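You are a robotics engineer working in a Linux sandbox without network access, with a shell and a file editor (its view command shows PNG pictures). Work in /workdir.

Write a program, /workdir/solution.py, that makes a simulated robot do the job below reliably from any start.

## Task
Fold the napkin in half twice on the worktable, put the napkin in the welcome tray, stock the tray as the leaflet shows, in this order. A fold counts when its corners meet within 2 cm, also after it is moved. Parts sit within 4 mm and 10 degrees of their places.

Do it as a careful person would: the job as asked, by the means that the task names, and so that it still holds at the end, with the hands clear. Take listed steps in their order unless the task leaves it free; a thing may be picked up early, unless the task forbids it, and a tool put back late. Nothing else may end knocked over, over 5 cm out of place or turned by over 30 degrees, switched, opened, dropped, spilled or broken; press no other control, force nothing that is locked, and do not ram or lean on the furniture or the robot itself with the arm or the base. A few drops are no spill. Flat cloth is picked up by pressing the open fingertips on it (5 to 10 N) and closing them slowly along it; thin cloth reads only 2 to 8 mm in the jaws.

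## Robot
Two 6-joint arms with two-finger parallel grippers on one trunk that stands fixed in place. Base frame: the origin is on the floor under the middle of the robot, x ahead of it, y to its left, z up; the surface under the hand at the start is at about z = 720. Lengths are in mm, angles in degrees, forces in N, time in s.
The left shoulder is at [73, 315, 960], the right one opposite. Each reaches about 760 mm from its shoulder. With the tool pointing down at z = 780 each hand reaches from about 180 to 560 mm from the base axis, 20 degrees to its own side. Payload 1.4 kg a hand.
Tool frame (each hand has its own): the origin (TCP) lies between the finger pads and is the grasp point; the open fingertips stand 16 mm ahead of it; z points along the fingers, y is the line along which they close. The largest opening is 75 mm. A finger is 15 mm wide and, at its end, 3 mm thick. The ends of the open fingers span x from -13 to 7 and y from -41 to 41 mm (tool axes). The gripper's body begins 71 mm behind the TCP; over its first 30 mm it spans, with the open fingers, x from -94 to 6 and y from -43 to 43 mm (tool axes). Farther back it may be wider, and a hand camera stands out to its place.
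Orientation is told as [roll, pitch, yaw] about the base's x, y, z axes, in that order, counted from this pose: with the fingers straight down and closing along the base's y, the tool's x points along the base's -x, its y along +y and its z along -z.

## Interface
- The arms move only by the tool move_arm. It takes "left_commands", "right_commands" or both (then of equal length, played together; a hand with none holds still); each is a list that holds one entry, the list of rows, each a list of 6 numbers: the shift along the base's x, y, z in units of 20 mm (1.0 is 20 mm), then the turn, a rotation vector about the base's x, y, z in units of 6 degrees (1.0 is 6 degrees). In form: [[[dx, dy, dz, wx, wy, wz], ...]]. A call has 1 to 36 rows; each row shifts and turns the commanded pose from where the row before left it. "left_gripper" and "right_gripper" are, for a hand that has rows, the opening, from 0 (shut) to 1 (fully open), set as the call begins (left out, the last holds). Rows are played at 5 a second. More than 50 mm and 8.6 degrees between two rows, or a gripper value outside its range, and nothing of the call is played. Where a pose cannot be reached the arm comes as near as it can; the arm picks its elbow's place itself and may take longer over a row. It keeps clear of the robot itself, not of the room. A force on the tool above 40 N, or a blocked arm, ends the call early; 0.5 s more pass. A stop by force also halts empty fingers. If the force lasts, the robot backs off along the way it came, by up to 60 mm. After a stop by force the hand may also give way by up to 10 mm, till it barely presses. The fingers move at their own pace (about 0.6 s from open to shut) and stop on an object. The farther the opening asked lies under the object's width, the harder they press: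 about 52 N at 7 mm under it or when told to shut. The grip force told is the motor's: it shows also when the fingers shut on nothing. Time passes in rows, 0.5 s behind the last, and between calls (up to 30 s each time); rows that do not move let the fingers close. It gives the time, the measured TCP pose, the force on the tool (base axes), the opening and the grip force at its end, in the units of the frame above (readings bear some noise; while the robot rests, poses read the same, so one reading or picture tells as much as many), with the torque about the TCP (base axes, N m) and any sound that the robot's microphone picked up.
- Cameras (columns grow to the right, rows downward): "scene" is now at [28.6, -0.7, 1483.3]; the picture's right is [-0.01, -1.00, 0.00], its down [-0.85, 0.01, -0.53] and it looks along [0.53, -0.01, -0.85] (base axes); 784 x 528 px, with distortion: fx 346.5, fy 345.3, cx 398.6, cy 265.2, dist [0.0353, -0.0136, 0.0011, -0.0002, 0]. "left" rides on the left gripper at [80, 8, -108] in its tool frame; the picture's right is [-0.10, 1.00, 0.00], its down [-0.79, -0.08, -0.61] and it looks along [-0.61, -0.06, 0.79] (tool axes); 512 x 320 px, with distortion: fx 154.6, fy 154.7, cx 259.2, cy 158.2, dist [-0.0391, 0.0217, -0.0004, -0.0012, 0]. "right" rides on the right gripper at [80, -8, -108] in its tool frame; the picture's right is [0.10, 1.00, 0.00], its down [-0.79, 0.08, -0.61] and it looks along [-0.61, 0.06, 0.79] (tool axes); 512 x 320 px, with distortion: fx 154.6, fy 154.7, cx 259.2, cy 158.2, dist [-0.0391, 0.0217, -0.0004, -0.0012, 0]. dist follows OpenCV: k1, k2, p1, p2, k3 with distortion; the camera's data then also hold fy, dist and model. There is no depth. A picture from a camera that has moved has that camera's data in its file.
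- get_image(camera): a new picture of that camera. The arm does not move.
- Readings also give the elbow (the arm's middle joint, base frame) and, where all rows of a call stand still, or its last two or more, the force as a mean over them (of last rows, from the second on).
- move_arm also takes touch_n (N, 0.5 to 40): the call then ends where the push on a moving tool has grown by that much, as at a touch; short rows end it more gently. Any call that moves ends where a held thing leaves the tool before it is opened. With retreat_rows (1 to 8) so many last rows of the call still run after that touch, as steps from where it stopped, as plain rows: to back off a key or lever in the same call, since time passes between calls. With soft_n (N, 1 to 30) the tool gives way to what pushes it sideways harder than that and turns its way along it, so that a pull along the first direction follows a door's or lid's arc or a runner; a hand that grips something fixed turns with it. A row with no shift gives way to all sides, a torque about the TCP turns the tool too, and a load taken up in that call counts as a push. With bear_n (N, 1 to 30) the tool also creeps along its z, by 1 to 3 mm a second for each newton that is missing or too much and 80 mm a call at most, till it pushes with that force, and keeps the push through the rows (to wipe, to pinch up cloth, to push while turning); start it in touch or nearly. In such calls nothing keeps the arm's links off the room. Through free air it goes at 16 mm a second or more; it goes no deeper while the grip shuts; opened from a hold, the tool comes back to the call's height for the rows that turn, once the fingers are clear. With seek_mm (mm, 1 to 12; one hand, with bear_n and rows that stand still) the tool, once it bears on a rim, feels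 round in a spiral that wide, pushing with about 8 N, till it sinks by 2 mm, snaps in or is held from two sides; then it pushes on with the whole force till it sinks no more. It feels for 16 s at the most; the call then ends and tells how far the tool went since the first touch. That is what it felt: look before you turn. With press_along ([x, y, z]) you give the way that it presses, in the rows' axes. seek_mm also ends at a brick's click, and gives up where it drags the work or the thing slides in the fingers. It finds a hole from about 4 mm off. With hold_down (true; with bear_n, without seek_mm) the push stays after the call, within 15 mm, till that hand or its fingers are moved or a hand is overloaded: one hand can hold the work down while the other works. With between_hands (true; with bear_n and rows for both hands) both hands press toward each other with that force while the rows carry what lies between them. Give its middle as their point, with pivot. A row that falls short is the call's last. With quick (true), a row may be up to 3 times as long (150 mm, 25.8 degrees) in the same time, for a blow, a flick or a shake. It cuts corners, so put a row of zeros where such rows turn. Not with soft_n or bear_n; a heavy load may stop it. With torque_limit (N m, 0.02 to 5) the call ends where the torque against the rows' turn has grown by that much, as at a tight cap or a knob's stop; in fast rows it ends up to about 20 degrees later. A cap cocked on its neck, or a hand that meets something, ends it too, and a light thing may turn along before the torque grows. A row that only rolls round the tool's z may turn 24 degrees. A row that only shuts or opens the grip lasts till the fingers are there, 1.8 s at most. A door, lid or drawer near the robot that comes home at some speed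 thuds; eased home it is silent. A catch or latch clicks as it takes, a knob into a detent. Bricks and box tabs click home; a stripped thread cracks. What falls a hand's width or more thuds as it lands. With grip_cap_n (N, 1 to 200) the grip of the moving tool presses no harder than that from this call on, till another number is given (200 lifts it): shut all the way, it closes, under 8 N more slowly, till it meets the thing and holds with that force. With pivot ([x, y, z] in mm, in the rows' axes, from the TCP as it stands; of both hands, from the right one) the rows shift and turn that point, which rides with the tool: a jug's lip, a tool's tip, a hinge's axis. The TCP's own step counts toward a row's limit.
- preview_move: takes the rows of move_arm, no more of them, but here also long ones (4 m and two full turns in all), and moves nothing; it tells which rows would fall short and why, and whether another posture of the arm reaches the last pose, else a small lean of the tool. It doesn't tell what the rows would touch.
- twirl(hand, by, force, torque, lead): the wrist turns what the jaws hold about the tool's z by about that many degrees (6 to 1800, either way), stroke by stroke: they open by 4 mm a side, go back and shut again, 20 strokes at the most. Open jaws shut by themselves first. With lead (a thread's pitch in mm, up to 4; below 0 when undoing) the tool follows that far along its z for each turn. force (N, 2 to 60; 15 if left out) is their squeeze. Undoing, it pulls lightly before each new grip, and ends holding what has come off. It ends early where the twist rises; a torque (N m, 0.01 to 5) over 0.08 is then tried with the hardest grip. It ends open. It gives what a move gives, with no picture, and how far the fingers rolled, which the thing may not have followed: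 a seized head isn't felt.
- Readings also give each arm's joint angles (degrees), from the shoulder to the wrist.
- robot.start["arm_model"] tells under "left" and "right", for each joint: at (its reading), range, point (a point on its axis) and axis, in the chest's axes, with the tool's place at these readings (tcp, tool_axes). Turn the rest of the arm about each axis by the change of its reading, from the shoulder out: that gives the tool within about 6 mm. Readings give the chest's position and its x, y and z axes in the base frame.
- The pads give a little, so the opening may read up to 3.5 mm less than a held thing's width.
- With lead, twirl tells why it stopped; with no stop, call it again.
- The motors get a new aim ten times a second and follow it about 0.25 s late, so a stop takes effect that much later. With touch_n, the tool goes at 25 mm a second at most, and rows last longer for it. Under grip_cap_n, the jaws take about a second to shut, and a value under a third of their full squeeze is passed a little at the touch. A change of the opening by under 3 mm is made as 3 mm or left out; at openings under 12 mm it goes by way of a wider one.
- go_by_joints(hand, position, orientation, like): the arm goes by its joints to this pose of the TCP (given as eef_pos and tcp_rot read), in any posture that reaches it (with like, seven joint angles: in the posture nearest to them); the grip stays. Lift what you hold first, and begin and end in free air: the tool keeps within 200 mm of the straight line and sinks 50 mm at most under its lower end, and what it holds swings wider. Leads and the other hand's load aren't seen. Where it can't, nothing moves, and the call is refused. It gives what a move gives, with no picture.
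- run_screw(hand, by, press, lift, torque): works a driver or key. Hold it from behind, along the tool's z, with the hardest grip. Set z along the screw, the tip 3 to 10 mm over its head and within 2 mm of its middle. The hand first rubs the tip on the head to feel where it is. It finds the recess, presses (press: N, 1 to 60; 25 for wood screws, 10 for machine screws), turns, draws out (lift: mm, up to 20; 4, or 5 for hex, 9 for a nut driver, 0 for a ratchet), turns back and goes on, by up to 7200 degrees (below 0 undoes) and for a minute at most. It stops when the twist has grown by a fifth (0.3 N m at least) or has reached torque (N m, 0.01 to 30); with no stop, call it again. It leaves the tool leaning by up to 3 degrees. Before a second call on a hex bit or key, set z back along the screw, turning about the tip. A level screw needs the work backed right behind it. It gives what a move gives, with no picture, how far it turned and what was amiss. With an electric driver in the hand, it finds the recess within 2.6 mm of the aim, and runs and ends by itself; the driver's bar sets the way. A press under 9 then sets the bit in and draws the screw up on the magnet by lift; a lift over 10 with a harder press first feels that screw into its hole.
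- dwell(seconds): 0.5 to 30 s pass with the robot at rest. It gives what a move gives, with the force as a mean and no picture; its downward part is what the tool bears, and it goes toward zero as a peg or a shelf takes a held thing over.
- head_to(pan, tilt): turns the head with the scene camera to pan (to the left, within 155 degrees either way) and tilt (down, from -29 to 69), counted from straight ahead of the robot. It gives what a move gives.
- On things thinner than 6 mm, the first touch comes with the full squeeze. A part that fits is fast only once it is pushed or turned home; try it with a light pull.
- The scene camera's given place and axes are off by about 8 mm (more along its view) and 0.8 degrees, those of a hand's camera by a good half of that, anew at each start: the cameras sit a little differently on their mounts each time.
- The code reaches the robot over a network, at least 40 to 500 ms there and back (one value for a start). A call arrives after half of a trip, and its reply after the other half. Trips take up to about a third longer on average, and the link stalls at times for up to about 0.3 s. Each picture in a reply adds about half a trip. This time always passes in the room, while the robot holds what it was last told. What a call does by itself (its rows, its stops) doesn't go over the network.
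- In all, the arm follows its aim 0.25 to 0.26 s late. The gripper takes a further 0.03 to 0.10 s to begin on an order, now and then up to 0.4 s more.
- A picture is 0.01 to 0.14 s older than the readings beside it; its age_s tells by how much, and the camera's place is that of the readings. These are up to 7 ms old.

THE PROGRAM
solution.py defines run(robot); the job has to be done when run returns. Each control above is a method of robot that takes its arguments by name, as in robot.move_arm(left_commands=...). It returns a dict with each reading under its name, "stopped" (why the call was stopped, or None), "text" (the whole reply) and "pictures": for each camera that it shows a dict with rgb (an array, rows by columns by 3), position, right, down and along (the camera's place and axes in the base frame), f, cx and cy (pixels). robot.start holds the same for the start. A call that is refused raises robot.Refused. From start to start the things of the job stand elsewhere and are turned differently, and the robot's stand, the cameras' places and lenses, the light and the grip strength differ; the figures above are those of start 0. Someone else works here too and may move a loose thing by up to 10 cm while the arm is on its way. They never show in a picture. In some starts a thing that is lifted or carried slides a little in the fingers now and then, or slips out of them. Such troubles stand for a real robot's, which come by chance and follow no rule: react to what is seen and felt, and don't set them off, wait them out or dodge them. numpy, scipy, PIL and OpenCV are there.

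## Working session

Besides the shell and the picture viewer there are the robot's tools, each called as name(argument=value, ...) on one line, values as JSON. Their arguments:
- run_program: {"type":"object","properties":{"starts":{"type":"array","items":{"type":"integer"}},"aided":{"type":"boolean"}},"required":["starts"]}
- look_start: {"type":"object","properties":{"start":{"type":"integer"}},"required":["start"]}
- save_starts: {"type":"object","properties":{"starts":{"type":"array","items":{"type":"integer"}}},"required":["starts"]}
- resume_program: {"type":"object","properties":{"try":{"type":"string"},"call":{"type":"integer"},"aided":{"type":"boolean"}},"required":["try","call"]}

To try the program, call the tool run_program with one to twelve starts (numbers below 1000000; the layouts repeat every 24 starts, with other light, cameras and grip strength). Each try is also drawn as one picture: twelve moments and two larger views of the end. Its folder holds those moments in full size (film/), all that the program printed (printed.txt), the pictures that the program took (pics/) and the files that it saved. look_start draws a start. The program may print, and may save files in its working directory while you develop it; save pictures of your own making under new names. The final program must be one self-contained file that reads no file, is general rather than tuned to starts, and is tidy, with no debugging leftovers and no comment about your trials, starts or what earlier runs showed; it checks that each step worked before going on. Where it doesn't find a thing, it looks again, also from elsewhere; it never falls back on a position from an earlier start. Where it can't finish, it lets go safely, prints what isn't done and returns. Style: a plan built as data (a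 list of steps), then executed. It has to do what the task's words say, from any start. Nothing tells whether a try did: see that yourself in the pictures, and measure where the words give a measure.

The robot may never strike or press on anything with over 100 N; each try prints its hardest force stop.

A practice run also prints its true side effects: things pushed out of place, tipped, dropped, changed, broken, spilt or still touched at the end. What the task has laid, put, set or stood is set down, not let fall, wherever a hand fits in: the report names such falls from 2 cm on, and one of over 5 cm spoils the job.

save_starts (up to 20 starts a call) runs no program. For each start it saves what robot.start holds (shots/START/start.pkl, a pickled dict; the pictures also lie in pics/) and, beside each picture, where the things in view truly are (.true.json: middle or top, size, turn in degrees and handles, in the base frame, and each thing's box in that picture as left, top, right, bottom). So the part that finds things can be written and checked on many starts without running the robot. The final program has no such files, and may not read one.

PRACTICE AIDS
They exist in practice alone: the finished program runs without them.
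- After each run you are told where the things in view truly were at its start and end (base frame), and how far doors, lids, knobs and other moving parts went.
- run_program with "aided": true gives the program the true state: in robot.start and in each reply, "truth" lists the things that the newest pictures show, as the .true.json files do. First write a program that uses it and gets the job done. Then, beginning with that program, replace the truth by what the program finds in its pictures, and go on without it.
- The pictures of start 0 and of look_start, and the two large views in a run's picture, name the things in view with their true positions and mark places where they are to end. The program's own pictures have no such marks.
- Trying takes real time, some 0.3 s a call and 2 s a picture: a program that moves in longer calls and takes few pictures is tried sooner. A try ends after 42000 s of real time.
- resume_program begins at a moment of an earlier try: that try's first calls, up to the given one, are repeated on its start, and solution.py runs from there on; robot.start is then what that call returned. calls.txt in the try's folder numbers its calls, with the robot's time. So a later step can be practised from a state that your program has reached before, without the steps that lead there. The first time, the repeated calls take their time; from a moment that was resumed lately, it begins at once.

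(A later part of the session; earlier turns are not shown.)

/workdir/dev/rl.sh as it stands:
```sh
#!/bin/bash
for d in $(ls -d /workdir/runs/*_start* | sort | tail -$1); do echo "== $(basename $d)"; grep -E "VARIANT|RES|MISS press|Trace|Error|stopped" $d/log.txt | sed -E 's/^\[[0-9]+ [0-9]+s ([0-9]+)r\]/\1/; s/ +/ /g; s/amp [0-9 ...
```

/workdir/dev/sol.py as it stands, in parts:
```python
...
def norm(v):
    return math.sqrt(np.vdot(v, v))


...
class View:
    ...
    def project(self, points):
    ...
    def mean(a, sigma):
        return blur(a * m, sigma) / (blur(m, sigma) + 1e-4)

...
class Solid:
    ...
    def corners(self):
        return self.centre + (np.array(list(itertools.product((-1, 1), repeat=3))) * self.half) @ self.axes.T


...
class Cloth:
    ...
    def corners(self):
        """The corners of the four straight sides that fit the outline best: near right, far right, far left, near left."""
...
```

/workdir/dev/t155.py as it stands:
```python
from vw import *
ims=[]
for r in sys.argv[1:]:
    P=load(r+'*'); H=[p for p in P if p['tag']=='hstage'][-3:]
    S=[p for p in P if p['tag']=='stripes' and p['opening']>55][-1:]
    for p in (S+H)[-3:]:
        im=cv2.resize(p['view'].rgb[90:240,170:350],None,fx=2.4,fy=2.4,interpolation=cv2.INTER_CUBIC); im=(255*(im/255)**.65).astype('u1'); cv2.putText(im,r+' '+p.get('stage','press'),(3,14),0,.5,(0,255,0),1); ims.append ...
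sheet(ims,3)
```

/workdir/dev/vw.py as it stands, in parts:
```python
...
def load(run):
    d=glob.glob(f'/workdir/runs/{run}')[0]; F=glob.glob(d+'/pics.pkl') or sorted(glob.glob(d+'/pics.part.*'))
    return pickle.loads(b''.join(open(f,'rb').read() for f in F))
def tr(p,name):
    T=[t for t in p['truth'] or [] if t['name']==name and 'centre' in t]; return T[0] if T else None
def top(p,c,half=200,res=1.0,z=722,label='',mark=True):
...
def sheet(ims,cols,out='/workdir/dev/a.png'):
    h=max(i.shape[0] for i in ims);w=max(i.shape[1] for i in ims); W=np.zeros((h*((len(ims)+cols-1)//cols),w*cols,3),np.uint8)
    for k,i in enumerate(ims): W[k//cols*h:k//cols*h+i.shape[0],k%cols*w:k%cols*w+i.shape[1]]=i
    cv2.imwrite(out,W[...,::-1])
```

resume_program(try="095_start960", call=171, aided=true)

```text
start 960: the program ran to its end; ended at 437 s after 42 calls; force stops 0; side effects: none; picture: runs/106_start960/film.png
truly, at the start (base frame, mm): napkin middle [457.0, 40.0, 742.0], its own corners [[462.0, 38.0, 720.0], [503.0, -40.0, 725.0], [401.0, 6.0, 721.0], [464.0, 132.0, 721.0]], 20% lying open; worktable top [660.0, -5.0, 720.0], turned -90.0 degrees; welcome tray top [536.0, -276.0, 726.0], turned 166.0 degrees; welcome tray middle [521.0, -337.0, 734.0], turned 166.0 degrees; schnapps flask middle [333.0, 363.0, 790.0], turned -149.0 degrees; cranberry jam jar middle [661.0, 262.0, 740.0], turned -86.0 degrees; apricot jam jar middle [267.0, 301.0, 740.0], turned 87.0 degrees; little honey jar middle [602.0, 360.0, 753.0], turned -122.0 degrees; pewter cup middle [539.0, 404.0, 751.0], turned 52.0 degrees; pewter cup middle [424.0, 365.0, 751.0], turned -92.0 degrees; souvenir cow bell middle [422.0, 285.0, 757.0], turned -92.0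 degrees; wooden heart middle [410.0, 481.0, 730.0], turned 179.0 degrees; pantry board middle [463.0, 324.0, 724.0], turned -92.0 degrees
truly, at the end (base frame, mm): napkin middle [419.0, 10.0, 724.0], its own corners [[362.0, 93.0, 728.0], [370.0, 89.0, 724.0], [366.0, 91.0, 727.0], [347.0, 74.0, 721.0]], 26% lying open; worktable top [660.0, -5.0, 720.0], turned -90.0 degrees; welcome tray top [536.0, -276.0, 726.0], turned 166.0 degrees; welcome tray middle [521.0, -337.0, 734.0], turned 166.0 degrees; schnapps flask middle [333.0, 363.0, 790.0], turned -149.0 degrees; cranberry jam jar middle [661.0, 262.0, 740.0], turned -86.0 degrees; apricot jam jar middle [267.0, 301.0, 740.0], turned 87.0 degrees; pewter cup middle [424.0, 365.0, 751.0], turned -92.0 degrees; souvenir cow bell middle [422.0, 285.0, 757.0], turned -92.0 degrees; wooden heart middle [410.0, 481.0, 730.0], turned 179.0 degrees; pantry board middle [463.0, 324.0, 724.0], turned -92.0 degrees; welcome tray leaflet middle [821.0, -29.0, 853.0], turned -92.0 degrees
```

```bash
cd /workdir/dev; ./rl.sh 2 | grep -v "MISS press right"
```

```text
== 105_start960
0 VARIANT 960,dict(slow=7.5,relieve=(13,3))
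22 MISS press left op 72 0.3 believed -5.2 along -3.8 z -3.2 roll -1.0
23 RES pressed [ 2 1 -1 -1] [0 0 0 1] 71.8 44.1 hand [0. 0. 0.] roll -1.0
47 RES part [ 36 34 -30 -31] [15 13 8 9] 14.8 3.4 hand [ 2. -2. 0.]
56 ! stopped in row 4 (left hand): the held thing left the tool; the commanded pose is now the measured one
56 stopped stopped in row 4 (left hand): the held thing left the tool; the commanded pose is now the measured one
75 Traceback (most recent call last):
 if not self.body.grip({arm: 0 for arm in poses}, rows=int(4 + max(arm.opening for arm in poses) / 6), grip_cap_n=like.squeeze)['stopped']:
sol.Trouble: stopped in row 4 (left hand): the held thing left the tool; the commanded pose is now the measured one
== 106_start960
0 VARIANT 960,dict(seq=1,relieve=(16,3))
27 MISS press left op 72 0.1 believed -5.2 along -4.1 z -3.2 roll -1.0
29 RES pressed [2 1 0 0] [0 0 0 0] 71.8 44.1 hand [0. 0. 0.] roll -1.0
42 RES first [5 4 1 1] [-16 -16 -11 -11] 71.8 2.3 hand [-0. 0. -0.]
55 RES part [ 35 34 -32 -31] [15 14 11 11] 15.6 2.3 hand [ 2. -0. -0.]
67 RES eased [ 31 30 -30 -29] [13 12 10 10] 14.8 2.3 hand [ 5. -4. 9.]
83 RES shut [ 32 31 -34 -34] [14 10 14 13] 2.7 2.3 hand [ 6. -4. 10.] roll 0.4
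92 RES lifted [ 36 30 -39 -39] [17 10 12 12] 2.7 2.3 hand [ 4. -2. 24.] roll 0.2
122 RES hang [-110 -134 -116 -115] 2.7
157 RES end 28 [ 0 -14 4 8] [ 6 -12 4 2] [8 1 7 4]
```

```bash
cd /workdir/runs; grep -E "DID (swivel|fold_again)" 07[4-9]*/log.txt 08[0-5]*/log.txt | sed -E 's/_start//; s/\/log.txt:\[[^]]*\]//; s/DID //; s/(True|False) gaps//; s/, /,/g' | grep -B1 fold_again | grep -v "^--" | cut -c1-90 | head -40; ls 085_start912 074_start722; cd ../dev; python t155.py 106
```

```text
084864 swivel  [294,294,8,5,290,298] xy 298 z [1,1,4,4]
084864 fold_again  [13,15,22,5,11,12] xy 22 z [3,1,1,7]
085912 swivel  [2,7,291,287,290,288] xy 291 z [4,2,1,7]
085912 fold_again  [10,18,27,20,37,11] xy 37 z [1,2,1,6]
085912 swivel  [290,292,14,6,296,286] xy 296 z [5,15,4,5]
085912 fold_again  [21,20,16,7,26,17] xy 26 z [4,18,10,5]
085914 swivel  [291,292,19,14,289,294] xy 294 z [1,1,7,14]
085914 fold_again  [46,15,28,9,22,37] xy 46 z [1,1,6,1]
085918 swivel  [24,14,273,296,297,272] xy 297 z [2,3,19,7]
085918 fold_again  [24,4,15,13,15,14] xy 24 z [5,7,1,1]
085921 swivel  [13,16,292,284,293,283] xy 293 z [7,1,1,13]
085921 fold_again  [9,19,12,23,14,16] xy 15 z [1,5,7,19]
085923 swivel  [294,294,4,4,297,292] xy 297 z [2,9,11,3]
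085923 fold_again  [11,13,3,6,13,10] xy 13 z [5,3,3,6]
074_start722:
calls.txt
film.png
flat57.pkl
half89.pkl
log.txt
pics.pkl
printed.txt
quarter110.pkl
solution.py

085_start912:
calls.txt
film.png
fold2_146.pkl
fold2_361.pkl
log.txt
printed.txt
solution.py
```

```bash
cd /workdir/dev; cat > t156.py <<'E'
from vw import *
ims=[]
for r in sys.argv[1:]:
    P=load(r)
    for i,p in enumerate(P):
        if p['tag']=='closeup':
            h=[q for q in P[i:] if q.get('what')=='pat'][0]; oc=np.array(tr(h,'napkin')['own_corners'],float); g=max(norm(a-b) for a in oc for b in oc)
            c=h['cloth']; k=c.corners(); s=k[np.linalg.norm(k-oc.mean(0),axis=1).argmin()]
            ims.append(top(h,c.middle,100,.62,724,f'{r[-3:]} g{g:.0f}',False))
            u,v=p['view'].project(s).astype(int); im=cv2.copyMakeBorder(p['view'].rgb,99,99,99,99,0)[v+99-60:v+99+60,u+99-80:u+99+80]
            ims.append(cv2.resize(im,(430,322),interpolation=cv2.INTER_CUBIC)[:,54:376])
            t=[q for q in P[i:] if q.get('what')=='put_in_tray'][0]; oc=np.array(tr(t,'napkin')['own_corners'],float); g=max(norm(a-b) for a in oc for b in oc)
            ims.append(top(t,t['cloth'].middle,100,.62,730,f'g{g:.0f}',False))
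sheet(ims,3)
E
python t156.py 095_start974 095_start969 095_start980
```

```text
(no output)
```

View /workdir/dev/a.png

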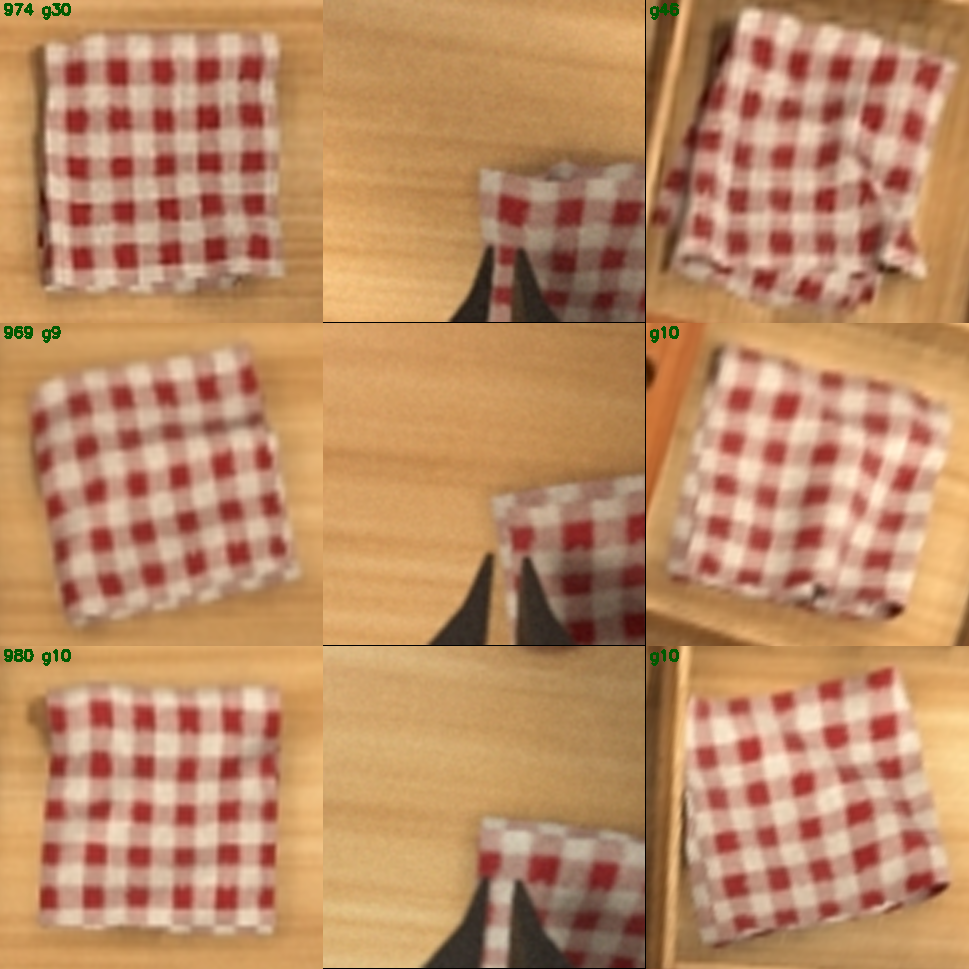

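```bash
cd /workdir/dev; cat > variants.txt <<'E'
960,dict(slow=7.5,squeeze=2.5)
960,dict(slow=7.5,inset=30)
E
```

```text
(no output)
```

resume_program(try="095_start960", call=171, aided=true)

```text
start 960: the program ran to its end; ended at 430 s after 31 calls; force stops 0; side effects: none; picture: runs/107_start960/film.png
truly, at the start (base frame, mm): napkin middle [457.0, 40.0, 742.0], its own corners [[462.0, 38.0, 720.0], [503.0, -40.0, 725.0], [401.0, 6.0, 721.0], [464.0, 132.0, 721.0]], 20% lying open; worktable top [660.0, -5.0, 720.0], turned -90.0 degrees; welcome tray top [536.0, -276.0, 726.0], turned 166.0 degrees; welcome tray middle [521.0, -337.0, 734.0], turned 166.0 degrees; schnapps flask middle [333.0, 363.0, 790.0], turned -149.0 degrees; cranberry jam jar middle [661.0, 262.0, 740.0], turned -86.0 degrees; apricot jam jar middle [267.0, 301.0, 740.0], turned 87.0 degrees; little honey jar middle [602.0, 360.0, 753.0], turned -122.0 degrees; pewter cup middle [539.0, 404.0, 751.0], turned 52.0 degrees; pewter cup middle [424.0, 365.0, 751.0], turned -92.0 degrees; souvenir cow bell middle [422.0, 285.0, 757.0], turned -92.0 degrees; wooden heart middle [410.0, 481.0, 730.0], turned 179.0 degrees; pantry board middle [463.0, 324.0, 724.0], turned -92.0 degrees
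truly, at the end (base frame, mm): napkin middle [415.0, 3.0, 723.0], its own corners [[355.0, 81.0, 727.0], [363.0, 84.0, 724.0], [360.0, 84.0, 727.0], [326.0, 49.0, 721.0]], 28% lying open; worktable top [660.0, -5.0, 720.0], turned -90.0 degrees; welcome tray top [536.0, -276.0, 726.0], turned 166.0 degrees; welcome tray middle [521.0, -337.0, 734.0], turned 166.0 degrees; schnapps flask middle [333.0, 363.0, 790.0], turned -149.0 degrees; cranberry jam jar middle [661.0, 262.0, 740.0], turned -86.0 degrees; apricot jam jar middle [267.0, 301.0, 740.0], turned 87.0 degrees; little honey jar middle [602.0, 360.0, 753.0], turned -122.0 degrees; pewter cup middle [424.0, 365.0, 751.0], turned -92.0 degrees; souvenir cow bell middle [422.0, 285.0, 757.0], turned -92.0 degrees; wooden heart middle [410.0, 481.0, 730.0], turned 179.0 degrees; pantry board middle [463.0, 324.0, 724.0], turned -92.0 degrees; welcome tray leaflet middle [821.0, -29.0, 853.0], turned -92.0 degrees
```

resume_program(try="095_start960", call=171, aided=true)

```text
start 960: the program ran to its end; ended at 446 s after 46 calls; force stops 0; side effects: none; picture: runs/108_start960/film.png
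truly, at the start (base frame, mm): napkin middle [457.0, 40.0, 742.0], its own corners [[462.0, 38.0, 720.0], [503.0, -40.0, 725.0], [401.0, 6.0, 721.0], [464.0, 132.0, 721.0]], 20% lying open; worktable top [660.0, -5.0, 720.0], turned -90.0 degrees; welcome tray top [536.0, -276.0, 726.0], turned 166.0 degrees; welcome tray middle [521.0, -337.0, 734.0], turned 166.0 degrees; schnapps flask middle [333.0, 363.0, 790.0], turned -149.0 degrees; cranberry jam jar middle [661.0, 262.0, 740.0], turned -86.0 degrees; apricot jam jar middle [267.0, 301.0, 740.0], turned 87.0 degrees; little honey jar middle [602.0, 360.0, 753.0], turned -122.0 degrees; pewter cup middle [539.0, 404.0, 751.0], turned 52.0 degrees; pewter cup middle [424.0, 365.0, 751.0], turned -92.0 degrees; souvenir cow bell middle [422.0, 285.0, 757.0], turned -92.0 degrees; wooden heart middle [410.0, 481.0, 730.0], turned 179.0 degrees; pantry board middle [463.0, 324.0, 724.0], turned -92.0 degrees
truly, at the end (base frame, mm): napkin middle [411.0, 16.0, 723.0], its own corners [[352.0, 94.0, 724.0], [361.0, 96.0, 723.0], [338.0, 88.0, 724.0], [335.0, 81.0, 723.0]], 27% lying open; worktable top [660.0, -5.0, 720.0], turned -90.0 degrees; welcome tray top [536.0, -276.0, 726.0], turned 166.0 degrees; welcome tray middle [521.0, -337.0, 734.0], turned 166.0 degrees; schnapps flask middle [333.0, 363.0, 790.0], turned -149.0 degrees; cranberry jam jar middle [661.0, 262.0, 740.0], turned -86.0 degrees; apricot jam jar middle [267.0, 301.0, 740.0], turned 87.0 degrees; little honey jar middle [602.0, 360.0, 753.0], turned -122.0 degrees; pewter cup middle [424.0, 365.0, 751.0], turned -92.0 degrees; souvenir cow bell middle [422.0, 285.0, 757.0], turned -92.0 degrees; pantry board middle [463.0, 324.0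, 724.0], turned -92.0 degrees; welcome tray leaflet middle [821.0, -29.0, 853.0], turned -92.0 degrees
```

```bash
cd /workdir/dev; ./rl.sh 2 | grep -v "MISS press right"
```

```text
== 107_start960
0 VARIANT 960,dict(slow=7.5,squeeze=2.5)
25 MISS press left op 72 0.1 believed -6.5 along -6.8 z -6.3 roll -1.4
27 RES pressed [ 2 1 -1 -1] [0 0 0 1] 71.8 44.1 hand [0. 0. 0.] roll -1.4
63 RES slow [ 35 35 -26 -26] [13 12 5 6] 17.9 3.4 hand [ 4. -2. 1.]
74 RES shut [ 35 35 -26 -26] [13 12 5 6] 17.9 4.2 hand [ 4. -2. 1.] roll -0.9
86 RES lifted [ 30 22 -40 -40] [9 2 8 8] 2.3 3.8 hand [ 3. -4. 32.] roll -0.4
112 RES hang [-120 -152 -118 -120] 3.0
138 RES end 51 [ 4 -25 9 12] [ 6 -25 9 9] [7 1 7 4]
== 108_start960
0 VARIANT 960,dict(slow=7.5,inset=30)
24 MISS press left op 72 0.2 believed -6.2 along -5.3 z -4.4 roll -1.0
73 RES pressed [2 1 0 0] [0 0 0 0] 71.8 43.7 hand [0. 0. 0.] roll -1.1
98 RES slow [ 29 28 -19 -21] [3 2 0 1] 24.7 3.0 hand [ 3. -1. 1.]
118 RES shut [ 39 27 -19 -33] [10 1 0 4] 6.5 2.3 hand [ 3. -1. 1.] roll -0.7
128 RES lifted [ 34 22 -26 -43] [ 4 -5 2 8] 2.3 2.3 hand [ 3. -6. 31.] roll 0.2
150 RES hang [-117 -134 -133 -116] 2.3
189 RES end 30 [ 5 -11 -8 14] [ 4 -8 -1 6] [4 3 4 3]
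```

```bash
cd /workdir/dev
cat > variants.txt <<'E'
960,dict(roll=3.5)
960,dict(roll=2,press=25)
960,dict(opening=58,press=25,roll=1)
E
```

```text
(no output)
```

resume_program(try="095_start960", call=171, aided=true)

```text
start 960: the program ran to its end; ended at 442 s after 42 calls; force stops 0; side effects: none; picture: runs/109_start960/film.png
truly, at the start (base frame, mm): napkin middle [457.0, 40.0, 742.0], its own corners [[462.0, 38.0, 720.0], [503.0, -40.0, 725.0], [401.0, 6.0, 721.0], [464.0, 132.0, 721.0]], 20% lying open; worktable top [660.0, -5.0, 720.0], turned -90.0 degrees; welcome tray top [536.0, -276.0, 726.0], turned 166.0 degrees; welcome tray middle [521.0, -337.0, 734.0], turned 166.0 degrees; schnapps flask middle [333.0, 363.0, 790.0], turned -149.0 degrees; cranberry jam jar middle [661.0, 262.0, 740.0], turned -86.0 degrees; apricot jam jar middle [267.0, 301.0, 740.0], turned 87.0 degrees; little honey jar middle [602.0, 360.0, 753.0], turned -122.0 degrees; pewter cup middle [539.0, 404.0, 751.0], turned 52.0 degrees; pewter cup middle [424.0, 365.0, 751.0], turned -92.0 degrees; souvenir cow bell middle [422.0, 285.0, 757.0], turned -92.0 degrees; wooden heart middle [410.0, 481.0, 730.0], turned 179.0 degrees; pantry board middle [463.0, 324.0, 724.0], turned -92.0 degrees
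truly, at the end (base frame, mm): napkin middle [421.0, 12.0, 724.0], its own corners [[356.0, 88.0, 725.0], [367.0, 88.0, 722.0], [363.0, 93.0, 723.0], [358.0, 86.0, 723.0]], 26% lying open; worktable top [660.0, -5.0, 720.0], turned -90.0 degrees; welcome tray top [536.0, -276.0, 726.0], turned 166.0 degrees; welcome tray middle [521.0, -337.0, 734.0], turned 166.0 degrees; schnapps flask middle [333.0, 363.0, 790.0], turned -149.0 degrees; cranberry jam jar middle [661.0, 262.0, 740.0], turned -86.0 degrees; apricot jam jar middle [267.0, 301.0, 740.0], turned 87.0 degrees; pewter cup middle [424.0, 365.0, 751.0], turned -92.0 degrees; souvenir cow bell middle [422.0, 285.0, 757.0], turned -92.0 degrees; wooden heart middle [410.0, 481.0, 730.0], turned 179.0 degrees; pantry board middle [463.0, 324.0, 724.0], turned -92.0 degrees; welcome tray leaflet middle [821.0, -29.0, 853.0], turned -92.0 degrees
```

resume_program(try="095_start960", call=171, aided=true)

```text
start 960: the program ran to its end; ended at 437 s after 45 calls; force stops 0; side effects: none; picture: runs/110_start960/film.png
truly, at the start (base frame, mm): napkin middle [457.0, 40.0, 742.0], its own corners [[462.0, 38.0, 720.0], [503.0, -40.0, 725.0], [401.0, 6.0, 721.0], [464.0, 132.0, 721.0]], 20% lying open; worktable top [660.0, -5.0, 720.0], turned -90.0 degrees; welcome tray top [536.0, -276.0, 726.0], turned 166.0 degrees; welcome tray middle [521.0, -337.0, 734.0], turned 166.0 degrees; schnapps flask middle [333.0, 363.0, 790.0], turned -149.0 degrees; cranberry jam jar middle [661.0, 262.0, 740.0], turned -86.0 degrees; apricot jam jar middle [267.0, 301.0, 740.0], turned 87.0 degrees; little honey jar middle [602.0, 360.0, 753.0], turned -122.0 degrees; pewter cup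 middle [539.0, 404.0, 751.0], turned 52.0 degrees; pewter cup middle [424.0, 365.0, 751.0], turned -92.0 degrees; souvenir cow bell middle [422.0, 285.0, 757.0], turned -92.0 degrees; wooden heart middle [410.0, 481.0, 730.0], turned 179.0 degrees; pantry board middle [463.0, 324.0, 724.0], turned -92.0 degrees
truly, at the end (base frame, mm): napkin middle [418.0, 52.0, 722.0], its own corners [[265.0, 77.0, 723.0], [523.0, 164.0, 722.0], [525.0, 166.0, 721.0], [265.0, 75.0, 721.0]], 49% lying open; worktable top [660.0, -5.0, 720.0], turned -90.0 degrees; welcome tray top [536.0, -276.0, 726.0], turned 166.0 degrees; welcome tray middle [521.0, -337.0, 734.0], turned 166.0 degrees; schnapps flask middle [333.0, 363.0, 790.0], turned -149.0 degrees; cranberry jam jar middle [661.0, 262.0, 740.0], turned -86.0 degrees; apricot jam jar middle [267.0, 301.0, 740.0], turned 87.0 degrees; little honey jar middle [602.0, 360.0, 753.0], turned -122.0 degrees; pewter cup middle [539.0, 404.0, 751.0], turned 52.0 degrees; pewter cup middle [424.0, 365.0, 751.0], turned -92.0 degrees; souvenir cow bell middle [422.0, 285.0, 757.0], turned -92.0 degrees; wooden heart middle [410.0, 481.0, 730.0], turned 179.0 degrees; pantry board middle [463.0, 324.0, 724.0], turned -92.0 degrees; welcome tray leaflet middle [821.0, -29.0, 853.0], turned -92.0 degrees
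EXC ine 2556, in off_border
    phase = stripe_phase(self.glance(arm), arm.own_pixels(), at_height(tips, min(tips[2], TABLE_Z + 2)), across)
  File "/workdir/dev/sol.py", line 1570, in stripe_phase
    raise Trouble('the napkin is not where it was seen')
sol.Trouble: the napkin is not where it was seen
```

resume_program(try="095_start960", call=171, aided=true)

```text
start 960: the program ran to its end; ended at 431 s after 34 calls; force stops 0; side effects: none; picture: runs/111_start960/film.png
truly, at the start (base frame, mm): napkin middle [457.0, 40.0, 742.0], its own corners [[462.0, 38.0, 720.0], [503.0, -40.0, 725.0], [401.0, 6.0, 721.0], [464.0, 132.0, 721.0]], 20% lying open; worktable top [660.0, -5.0, 720.0], turned -90.0 degrees; welcome tray top [536.0, -276.0, 726.0], turned 166.0 degrees; welcome tray middle [521.0, -337.0, 734.0], turned 166.0 degrees; schnapps flask middle [333.0, 363.0, 790.0], turned -149.0 degrees; cranberry jam jar middle [661.0, 262.0, 740.0], turned -86.0 degrees; apricot jam jar middle [267.0, 301.0, 740.0], turned 87.0 degrees; little honey jar middle [602.0, 360.0, 753.0], turned -122.0 degrees; pewter cup middle [539.0, 404.0, 751.0], turned 52.0 degrees; pewter cup middle [424.0, 365.0, 751.0], turned -92.0 degrees; souvenir cow bell middle [422.0, 285.0, 757.0], turned -92.0 degrees; wooden heart middle [410.0, 481.0, 730.0], turned 179.0 degrees; pantry board middle [463.0, 324.0, 724.0], turned -92.0 degrees
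truly, at the end (base frame, mm): napkin middle [415.0, 5.0, 723.0], its own corners [[363.0, 94.0, 721.0], [355.0, 76.0, 722.0], [344.0, 72.0, 725.0], [347.0, 73.0, 725.0]], 28% lying open; worktable top [660.0, -5.0, 720.0], turned -90.0 degrees; welcome tray top [536.0, -276.0, 726.0], turned 166.0 degrees; welcome tray middle [521.0, -337.0, 734.0], turned 166.0 degrees; schnapps flask middle [333.0, 363.0, 790.0], turned -149.0 degrees; cranberry jam jar middle [661.0, 262.0, 740.0], turned -86.0 degrees; apricot jam jar middle [267.0, 301.0, 740.0], turned 87.0 degrees; pewter cup middle [424.0, 365.0, 751.0], turned -92.0 degrees; souvenir cow bell middle [422.0, 285.0, 757.0], turned -92.0 degrees; wooden heart middle [410.0, 481.0, 730.0], turned 179.0 degrees; pantry board middle [463.0, 324.0, 724.0], turned -92.0 degrees; welcome tray leaflet middle [821.0, -29.0, 853.0], turned -92.0 degrees
```

```bash
cd /workdir/dev; ./rl.sh 3 | grep -v -E "MISS press right|pressed"
```

```text
== 109_start960
1 VARIANT 960,dict(roll=3.5)
29 MISS press left op 72 -2.5 believed -10.2 along -4.8 z -3.0 roll -0.3
50 MISS press left op 72 5.3 believed -5.0 along -6.2 z -2.7 roll -0.1
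79 MISS press left op 72 1.1 believed -12.4 along -5.8 z -2.6 roll -0.1
138 RES shut [ 21 20 -42 -57] [ 3 2 17 21] 3.4 3.8 hand [-6. -2. -1.] roll -0.8
159 RES lifted [ 48 47 -35 -45] [26 25 14 16] 3.0 3.8 hand [17. -4. 30.] roll 1.3
200 RES hang [-113 -114 -117 -116] 3.0
239 RES end 11 [-5 -3 2 6] [ 0 -2 4 0] [5 3 3 2]
== 110_start960
1 VARIANT 960,dict(roll=2,press=25)
28 MISS press left op 72 1.6 believed -7.8 along -7.0 z -7.9 roll -1.0
51 MISS press left op 72 -1.6 believed -14.3 along -9.4 z -8.5 roll -1.6
82 MISS press left op 72 10.6 believed -9.8 along -7.4 z -8.2 roll -1.3
124 MISS press left op 72 6.0 believed -23.1 along -7.1 z -8.2 roll -1.6
174 Traceback (most recent call last):
== 111_start960
0 VARIANT 960,dict(opening=58,press=25,roll=1)
21 MISS press left op 58 -1.0 believed -9.3 along -7.3 z -7.8 roll -1.5
81 RES shut [ 30 29 -29 -28] [14 13 7 7] 3.0 3.0 hand [-0. 0. -0.] roll -1.4
91 RES lifted [ 37 34 -31 -31] [19 17 3 3] 3.0 3.0 hand [10. -7. 33.] roll 0.3
122 RES hang [ -94 -125 -130 -126] 3.0
159 RES end 29 [10 -5 -8 2] [15 -5 -6 -2] [1 5 5 2]
```

```bash
cd /workdir/dev
cat > variants.txt <<'E'
960,dict(cpress=17)
960,dict(roll=2.8)
E
```

```text
(no output)
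```

resume_program(try="095_start960", call=171, aided=true)

```text
start 960: the program ran to its end; ended at 437 s after 37 calls; force stops 0; side effects: none; picture: runs/112_start960/film.png
truly, at the start (base frame, mm): napkin middle [457.0, 40.0, 742.0], its own corners [[462.0, 38.0, 720.0], [503.0, -40.0, 725.0], [401.0, 6.0, 721.0], [464.0, 132.0, 721.0]], 20% lying open; worktable top [660.0, -5.0, 720.0], turned -90.0 degrees; welcome tray top [536.0, -276.0, 726.0], turned 166.0 degrees; welcome tray middle [521.0, -337.0, 734.0], turned 166.0 degrees; schnapps flask middle [333.0, 363.0, 790.0], turned -149.0 degrees; cranberry jam jar middle [661.0, 262.0, 740.0], turned -86.0 degrees; apricot jam jar middle [267.0, 301.0, 740.0], turned 87.0 degrees; little honey jar middle [602.0, 360.0, 753.0], turned -122.0 degrees; pewter cup middle [539.0, 404.0, 751.0], turned 52.0 degrees; pewter cup middle [424.0, 365.0, 751.0], turned -92.0 degrees; souvenir cow bell middle [422.0, 285.0, 757.0], turned -92.0 degrees; wooden heart middle [410.0, 481.0, 730.0], turned 179.0 degrees; pantry board middle [463.0, 324.0, 724.0], turned -92.0 degrees
truly, at the end (base frame, mm): napkin middle [415.0, 6.0, 723.0], its own corners [[351.0, 82.0, 727.0], [360.0, 83.0, 724.0], [357.0, 84.0, 727.0], [335.0, 65.0, 721.0]], 26% lying open; worktable top [660.0, -5.0, 720.0], turned -90.0 degrees; welcome tray top [536.0, -276.0, 726.0], turned 166.0 degrees; welcome tray middle [521.0, -337.0, 734.0], turned 166.0 degrees; schnapps flask middle [333.0, 363.0, 790.0], turned -149.0 degrees; cranberry jam jar middle [661.0, 262.0, 740.0], turned -86.0 degrees; apricot jam jar middle [267.0, 301.0, 740.0], turned 87.0 degrees; pewter cup middle [424.0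, 365.0, 751.0], turned -92.0 degrees; souvenir cow bell middle [422.0, 285.0, 757.0], turned -92.0 degrees; wooden heart middle [410.0, 481.0, 730.0], turned 179.0 degrees; pantry board middle [463.0, 324.0, 724.0], turned -92.0 degrees; welcome tray leaflet middle [821.0, -29.0, 853.0], turned -92.0 degrees
```

resume_program(try="095_start960", call=171, aided=true)

```text
start 960: the program ran to its end; ended at 438 s after 39 calls; force stops 0; side effects: none; picture: runs/113_start960/film.png
truly, at the start (base frame, mm): napkin middle [457.0, 40.0, 742.0], its own corners [[462.0, 38.0, 720.0], [503.0, -40.0, 725.0], [401.0, 6.0, 721.0], [464.0, 132.0, 721.0]], 20% lying open; worktable top [660.0, -5.0, 720.0], turned -90.0 degrees; welcome tray top [536.0, -276.0, 726.0], turned 166.0 degrees; welcome tray middle [521.0, -337.0, 734.0], turned 166.0 degrees; schnapps flask middle [333.0, 363.0, 790.0], turned -149.0 degrees; cranberry jam jar middle [661.0, 262.0, 740.0], turned -86.0 degrees; apricot jam jar middle [267.0, 301.0, 740.0], turned 87.0 degrees; little honey jar middle [602.0, 360.0, 753.0], turned -122.0 degrees; pewter cup middle [539.0, 404.0, 751.0], turned 52.0 degrees; pewter cup middle [424.0, 365.0, 751.0], turned -92.0 degrees; souvenir cow bell middle [422.0, 285.0, 757.0], turned -92.0 degrees; wooden heart middle [410.0, 481.0, 730.0], turned 179.0 degrees; pantry board middle [463.0, 324.0, 724.0], turned -92.0 degrees
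truly, at the end (base frame, mm): napkin middle [418.0, 13.0, 725.0], its own corners [[362.0, 95.0, 724.0], [374.0, 93.0, 722.0], [345.0, 82.0, 727.0], [357.0, 90.0, 721.0]], 26% lying open; worktable top [660.0, -5.0, 720.0], turned -90.0 degrees; welcome tray top [536.0, -276.0, 726.0], turned 166.0 degrees; welcome tray middle [521.0, -337.0, 734.0], turned 166.0 degrees; schnapps flask middle [333.0, 363.0, 790.0], turned -149.0 degrees; cranberry jam jar middle [661.0, 262.0, 740.0], turned -86.0 degrees; apricot jam jar middle [267.0, 301.0, 740.0], turned 87.0 degrees; little honey jar middle [602.0, 360.0, 753.0], turned -122.0 degrees; pewter cup middle [424.0, 365.0, 751.0], turned -92.0 degrees; souvenir cow bell middle [422.0, 285.0, 757.0], turned -92.0 degrees; wooden heart middle [410.0, 481.0, 730.0], turned 179.0 degrees; pantry board middle [463.0, 324.0, 724.0], turned -92.0 degrees; welcome tray leaflet middle [821.0, -29.0, 853.0], turned -92.0 degrees
```

```bash
cd /workdir/dev; ./rl.sh 2 | grep -v -E "pressed"
```

```text
== 112_start960
0 VARIANT 960,dict(cpress=17)
26 MISS press left op 72 -0.3 believed -4.6 along -6.0 z -3.8 roll -1.2
26 MISS press right op 44 -3.2 believed -4.0 along -1.1 z -0.5 roll 0.4
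57 MISS press right op 44 0.8 believed 1.3 along -3.9 z -0.5 roll 0.2
104 RES shut [ 42 31 -26 -26] [19 11 3 3] 6.8 4.6 hand [ 4. -0. -0.] roll -0.6
119 RES lifted [ 34 23 -43 -43] [11 1 14 14] 2.7 1.9 hand [ 1. -4. 28.] roll -0.5
151 RES hang [-113 -136 -115 -113] 2.7
191 RES end 31 [ 0 -15 6 9] [ 3 -13 5 4] [7 1 7 4]
== 113_start960
0 VARIANT 960,dict(roll=2.8)
30 MISS press left op 72 -1.9 believed -8.8 along -4.9 z -2.7 roll -0.3
30 MISS press right op 44 -2.2 believed -4.2 along 1.2 z 0.9 roll 0.2
46 MISS press left op 72 -0.5 believed -9.7 along -7.7 z -5.4 roll -0.7
46 MISS press right op 44 0.3 believed -2.1 along -1.8 z 1.2 roll -0.2
98 RES shut [ 35 33 -39 -40] [17 15 16 15] 3.0 3.8 hand [ 2. -2. 0.] roll -0.1
114 RES lifted [ 37 35 -39 -50] [18 16 16 19] 3.0 3.8 hand [ 6. -5. 30.] roll -0.9
148 RES hang [-109 -118 -131 -113] 3.0
214 RES end 31 [ 2 -2 -14 14] [ 5 0 -8 3] [4 1 7 2]
```

```bash
cd /workdir/runs; for f in 0[6-9]*/log.txt; do awk -v f=${f%/*} '/OBSERVE.*tray/{t=$0; sub(/.*tray \[[^]]*\] [-0-9.]+ /,"",t); split(t,a," "); cur=a[1] a[2] a[3]; if(p){print f,p,"->",cur,d,g; p=""}} /drag/{p=cur; d=$0; sub(/.*drag/,"",d)} /grip right/{if(p&&!(g0==p)){g=$6; g0=p}}' $f; done | cut -c1-140; grep -B6 -A3 "44 N" 095_start967/log.txt | cut -c1-210; grep -B5 -A2 "held thing" 095_start980/log.txt | cut -c1-200 | head -12
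```

```text
085_start921 [521.0,-492.0]-18.0 -> [521.0,-492.0]-18.0 ', -108, 1.0, 20, -115) 18.7
085_start923 [474.0,-384.0]9.0 -> [474.0,-384.0]9.0 ', -81, 1.0, 20, -91) 14.3
089_start923 [474.0,-384.0]9.0 -> [474.0,-384.0]9.0  -36 1.0 20 -17 15.5
091_start923 [474.0,-384.0]9.0 -> [474.0,-384.0]9.0  -36 1.0 20 -99 2.9
092_start923 [474.0,-384.0]9.0 -> [474.0,-384.0]9.0  -81 1.0 20 -91 26.0
093_start923 [474.0,-384.0]9.0 -> [474.0,-384.0]9.0  -81 1.0 20 -91 17.8
094_start923 [474.0,-384.0]9.0 -> [474.0,-384.0]9.0  -81 1.0 20 -91 7.3
095_start969 [503.0,-499.0]-17.0 -> [503.0,-499.0]-17.0 ', -107, 1.0, 20, -115) 13.1
095_start974 [554.0,-336.0]78.0 -> [554.0,-336.0]78.0 ', -12, 1.0, 20, -24) 22.0
095_start976 [483.0,-405.0]104.0 -> [492.0,-498.0]90.0 ', -76, 1.0, 20, -80) 23.8
095_start980 [451.0,-472.0]178.0 -> [450.0,-499.0]177.0 ', -92, 1.0, 20, -91) 17.8
[335 838s 3032r] CLOTH area 0.42 sides [161. 303. 129. 198.] blunt [18.  1. 10. 10.] gaps [177, 164, 200, 168, 326, 68] xy 326 z [1, 0, 7, 15]
[336 838s 3037r] OBSERVE cpu 1.2 tray [-0.2 -0.1] 0.6 [510.0, -466.0] -83.0
[336 838s 3037r] CLOTH area 0.42 sides [161. 301. 127. 199.] blunt [19.  1. 12. 10.] gaps [177, 164, 200, 168, 326, 68] xy 326 z [1, 0, 7, 15]
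[336 838s 3041r] PLAN 11 [('l', array([ 484., -182.,  720.]), -42, 40), ('r', array([ 350., -239.,  720.]), 25, 30)]
[338 853s 3054r]   look left fit 0.89 innov [-0.3  0.2 -0.3] [0.2 0.5 0.1] resid [-0. -0.  0.] at [ 470.8 -174.8  796.4] [-43.   38.3   0. ] mount [-4.8  1.6  0.4] 0.97
[339 853s 3055r]   look right fit 0.62 innov [-0.4 -6.3  6. ] [-0.5  0.9  0.1] resid [-0.4 -6.3  6. ] at [ 342.  -242.7  799.6] [24.9 28.5  1.4] mount [ 1.2 -1.  -2.2] 0.99
[345 864s 3079r]    stopped stopped in row 1 (right hand): the force on the tool passed its limit at 44 N (the readings are from after the stop); the commanded pose is now the measured one
[345 864s 3079r]   grip left 2.6 0.0N nib [ 477.3 -197.1  722.2] [-41.1  42.3  -2.9] F [-0.1  0.4  1.8] right 1.9 56.5N nib [ 349.  -238.3  723.1] [25.  31.2  0.3] F [-2.8 -0.6  7.4]
[346 865s 3088r]   grip left 1.9 15.3N nib [ 477.8 -197.3  723. ] [-41.1  42.4  -2.9] F [-1.1  1.8  0.5] right 1.9 56.2N nib [ 349.2 -238.2  723.3] [25.  31.2  0.3] F [-2.6 -1.   4.6]
[353 888s 3204r]   grip left 30.0 0.1N nib [619.8 -30.9 731.8] [ 29.8  19.6 -31.2] F [-3.4  1.7  0.4] right 30.0 0.2N nib [ 624.1 -180.7  736. ] [ 92.2   1.2 -16.8] F [-3.2 -1.3  2.2]
[254 564s 1915r] OBSERVE cpu 1.6 tray [ 0.3 -1.2] 0.0 [450.0, -499.0] 177.0
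[254 564s 1915r] CLOTH area 0.26 sides [165. 142. 140. 152.] blunt [ 9. 10.  2.  5.] gaps [6, 6, 4, 9, 10, 6] xy 9 z [10, 7, 7, 12]
[254 564s 1916r] PLAN 0 [('r', array([ 402., -371.,  729.]), 0, 0)]
[256 573s 1922r]   look right fit 0.65 innov [ 0.1  0.5 -0.6] [ 0.4 -0.4  0. ] resid [-0.   0.1 -0.1] at [ 405.1 -369.6  810.5] [-0.7  0.   0.5] mount [-4.5  0.2  0.3] 0.99
[262 588s 1996r]   grip right 0.5 3.1N nib [ 401.8 -370.8  729.3] [-0.   0.1  0.7] F [-3.3  1.3 10.5]
[263 589s 2009r]    ! stopped in row 3 (right hand): the held thing left the tool; the commanded pose is now the measured one
[263 589s 2009r]    stopped stopped in row 3 (right hand): the held thing left the tool; the commanded pose is now the measured one
[264 591s 2010r]   grip right 30.0 0.0N nib [ 402.8 -373.8  753.5] [-0.1 -0.1 -0.8] F [-0.5 -0.1  0.2]
[265 592s 2011r] TROUBLE stopped in row 3 (right hand): the held thing left the tool; the commanded pose is now the measured one ['lay', 'pinch', 'move', 'follow']
[268 598s 2019r] OBSERVE cpu 1.6 tray [ 0.3 -1.2] 0.0 [450.0, -499.0] 177.0
[268 598s 2019r] CLOTH area 0.26 sides [144. 147. 159. 145.] blunt [ 3.  4.  4. 10.] gaps [7, 8, 4, 8, 11, 7] xy 10 z [11, 7, 7, 13]
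```

```bash
cd /workdir/runs; for f in 0[5-9]*/log.txt 1*/log.txt; do grep -A1 -E "  stopped stopped.*passed its limit" $f | tr '\n' ' ' | sed -E 's/ -- /\n/g' | sed -E "s/^/${f%/*} /; s/stopped stopped in//; s/: the force on the tool passed its limit at//; s/\(the readings[^[]*//; s/ +/ /g; s/\[([0-9]+) [0-9]+s [0-9]+r\]/#\1/g" | cut -c1-170; done | grep -v '^$' | tail -30; cat 0[5-9]*/log.txt 1*/log.txt | grep -cE "grip.* [3-6][0-9]\.[0-9]N"
```

```text
057_start247 #198 row 2 (left hand) 46 N #199 grip left 30.0 0.1N nib [340.5 -66.9 720. ] [-90.4 1. 1.7] F [-0.2 0.7 1.1] right 29.5 0.0N nib [ 333.1 -287.1 721.3] [-35.2
057_start250 #64 row 4 (left hand) 51 N #65 grip left 37.6 0.0N nib [568.2 126.8 722.9] [-90.7 9.9 -0.4] F [-5.5 2.6 0.3] right 37.7 0.1N nib [ 564.1 -116.9 724. ] [89.5 
057_start250 #179 row 1 (right hand) 40 N #179 grip left 6.1 1.3N nib [ 556.3 -128.2 722.3] [-21. 42. -1.] F [ 1.1 -1.8 1.9] right 1.7 59.1N nib [355.7 -99.6 728.5] [-4.9
057_start261 #120 row 2 (right hand) 54 N #121 grip left 29.8 0.1N nib [285.5 210.9 722.9] [35.6 -1.1 -0.5] F [ 0. 1.1 -0.1] right 29.9 0.1N nib [300. -6.8 722.3] [90.3 1
060_start546 #47 row 5 (left hand) 45 N #48 grip left 49.7 0.0N nib [567.1 182.8 730.8] [55.5 5.2 -0.6] F [-5.7 1.4 1.3] right 50.2 0.3N nib [358.6 57.7 718.7] [-6.1 14.8
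060_start554 #90 row 1 (right hand) 49 N #90 grip left 30.4 0.1N nib [341.2 168.4 728. ] [-26.4 1.5 0.5] F [ 0.6 -0.1 0.3] right 30.1 0.0N nib [368.3 8.9 722.3] [-17.5 0.
067_start628 #174 row 21 (left hand) 43 N #175 grip left 29.5 0.0N nib [430.3 0.4 749.5] [-92.8 60.6 9.9] F [ 0.7 -2. 4.2] right 30.0 0.0N nib [ 437.7 -107.7 734.1] [85.9
067_start634 #190 row 1 (left hand) 57 N #190 grip left 27.0 0.1N nib [339.5 95.2 722.5] [-26.6 2.2 -2.4] F [-0.8 0.5 0.7] right 49.5 0.2N nib [ 341.3 -107.9 721.6] [-35.
067_start640 #33 row 1 (right hand) 58 N #33 grip left 49.7 0.0N nib [515. 83.3 716. ] [ 3.6 9.1 -8. ] F [ 4.3 -4.5 1.1] right 29.6 0.0N nib [514.1 -87.5 723.1] [16.1 10.
067_start662 #169 row 1 (right hand) 54 N #169 grip left 49.8 0.0N nib [506. 122. 719.4] [-22.4 -0.4 0.4] F [-0.1 1. 1.6] right 28.0 0.0N nib [503.5 -75.9 715. ] [-3.2 3.
074_start730 #182 row 1 (left hand) 40 N #182 grip left 1.5 59.2N nib [429.6 13.1 722.4] [-45.5 30.5 0.1] F [-1.6 1.9 5. ] right 1.9 59.1N nib [ 396.5 -125.4 718.5] [-4.6
075_start720 #11 row 1 (right hand) 41 N #11 grip left 6.3 1.2N nib [368.4 145.3 719.7] [-74.8 46.5 -0.5] F [ 0.3 -0.6 1.8] right 1.3 51.6N nib [337.7 44. 719.9] [44.7 46
083_start840 #448 row 3 (right hand) 40 N #449 inhand fit 0.54 shift [-1.6 0.2 0.2] turn [ 1.7 -0.5 0.5] err [ -0.4 -17.1 9.8] tilt 2/18 
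083_start857 #164 row 3 (left hand) 59 N #164 PICK left honey jar ypl [ 9. -0. 0.] w 40 pad 0.0 open 64 cost 0.2 err [ -1. -2.8 -22.5] goal None [352.2 22.5 720. ] 
084_start870 #372 row 3 (left hand) 65 N #373 grip left 44.4 0.1N nib [565.9 187. 724.4] [-90.5 9.2 -1.9] F [-4.8 0.9 0.3] right 44.0 0.0N nib [568.3 -67.3 742.3] [90.3 2
084_start870 #401 row 6 (right hand) 43 N #402 grip left 44.4 0.1N nib [568.7 188.1 722. ] [-90.3 10. -0.4] F [-0.6 -0.2 0.7] right 44.0 0.0N nib [572.4 -62.7 733.1] [90.
084_start877 #199 row 1 (right hand) 98 N #199 grip right 6.5 0.2N nib [477.6 -85.4 722.5] [112.4 -12.2 -1.7] F [0.6 0.4 5.1]
084_start877 #380 row 3 (right hand) 40 N #382 grip left 7.0 35.1N nib [309.7 162.2 719.4] [-97.2 14. 0.1] F [-1.2 0.4 8.1] right 0.0 43.7N nib [ 387.6 -108. 743.6] [105.
095_start967 #345 row 1 (right hand) 44 N #345 grip left 2.6 0.0N nib [ 477.3 -197.1 722.2] [-41.1 42.3 -2.9] F [-0.1 0.4 1.8] right 1.9 56.5N nib [ 349. -238.3 723.1] [2
095_start976 #255 row 1 (right hand) 125 N #256 grip right 34.0 0.1N nib [ 556.4 -364.5 724.3] [ 0.5 11. 0.7] F [1.4 1.5 1.7]
095_start976 #268 row 1 (right hand) 108 N #268 grip right 1.7 59.9N nib [ 641.4 -418.2 729.2] [ 0.6 30.7 -0.7] F [-3.4 0. 4.3] 
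989
```

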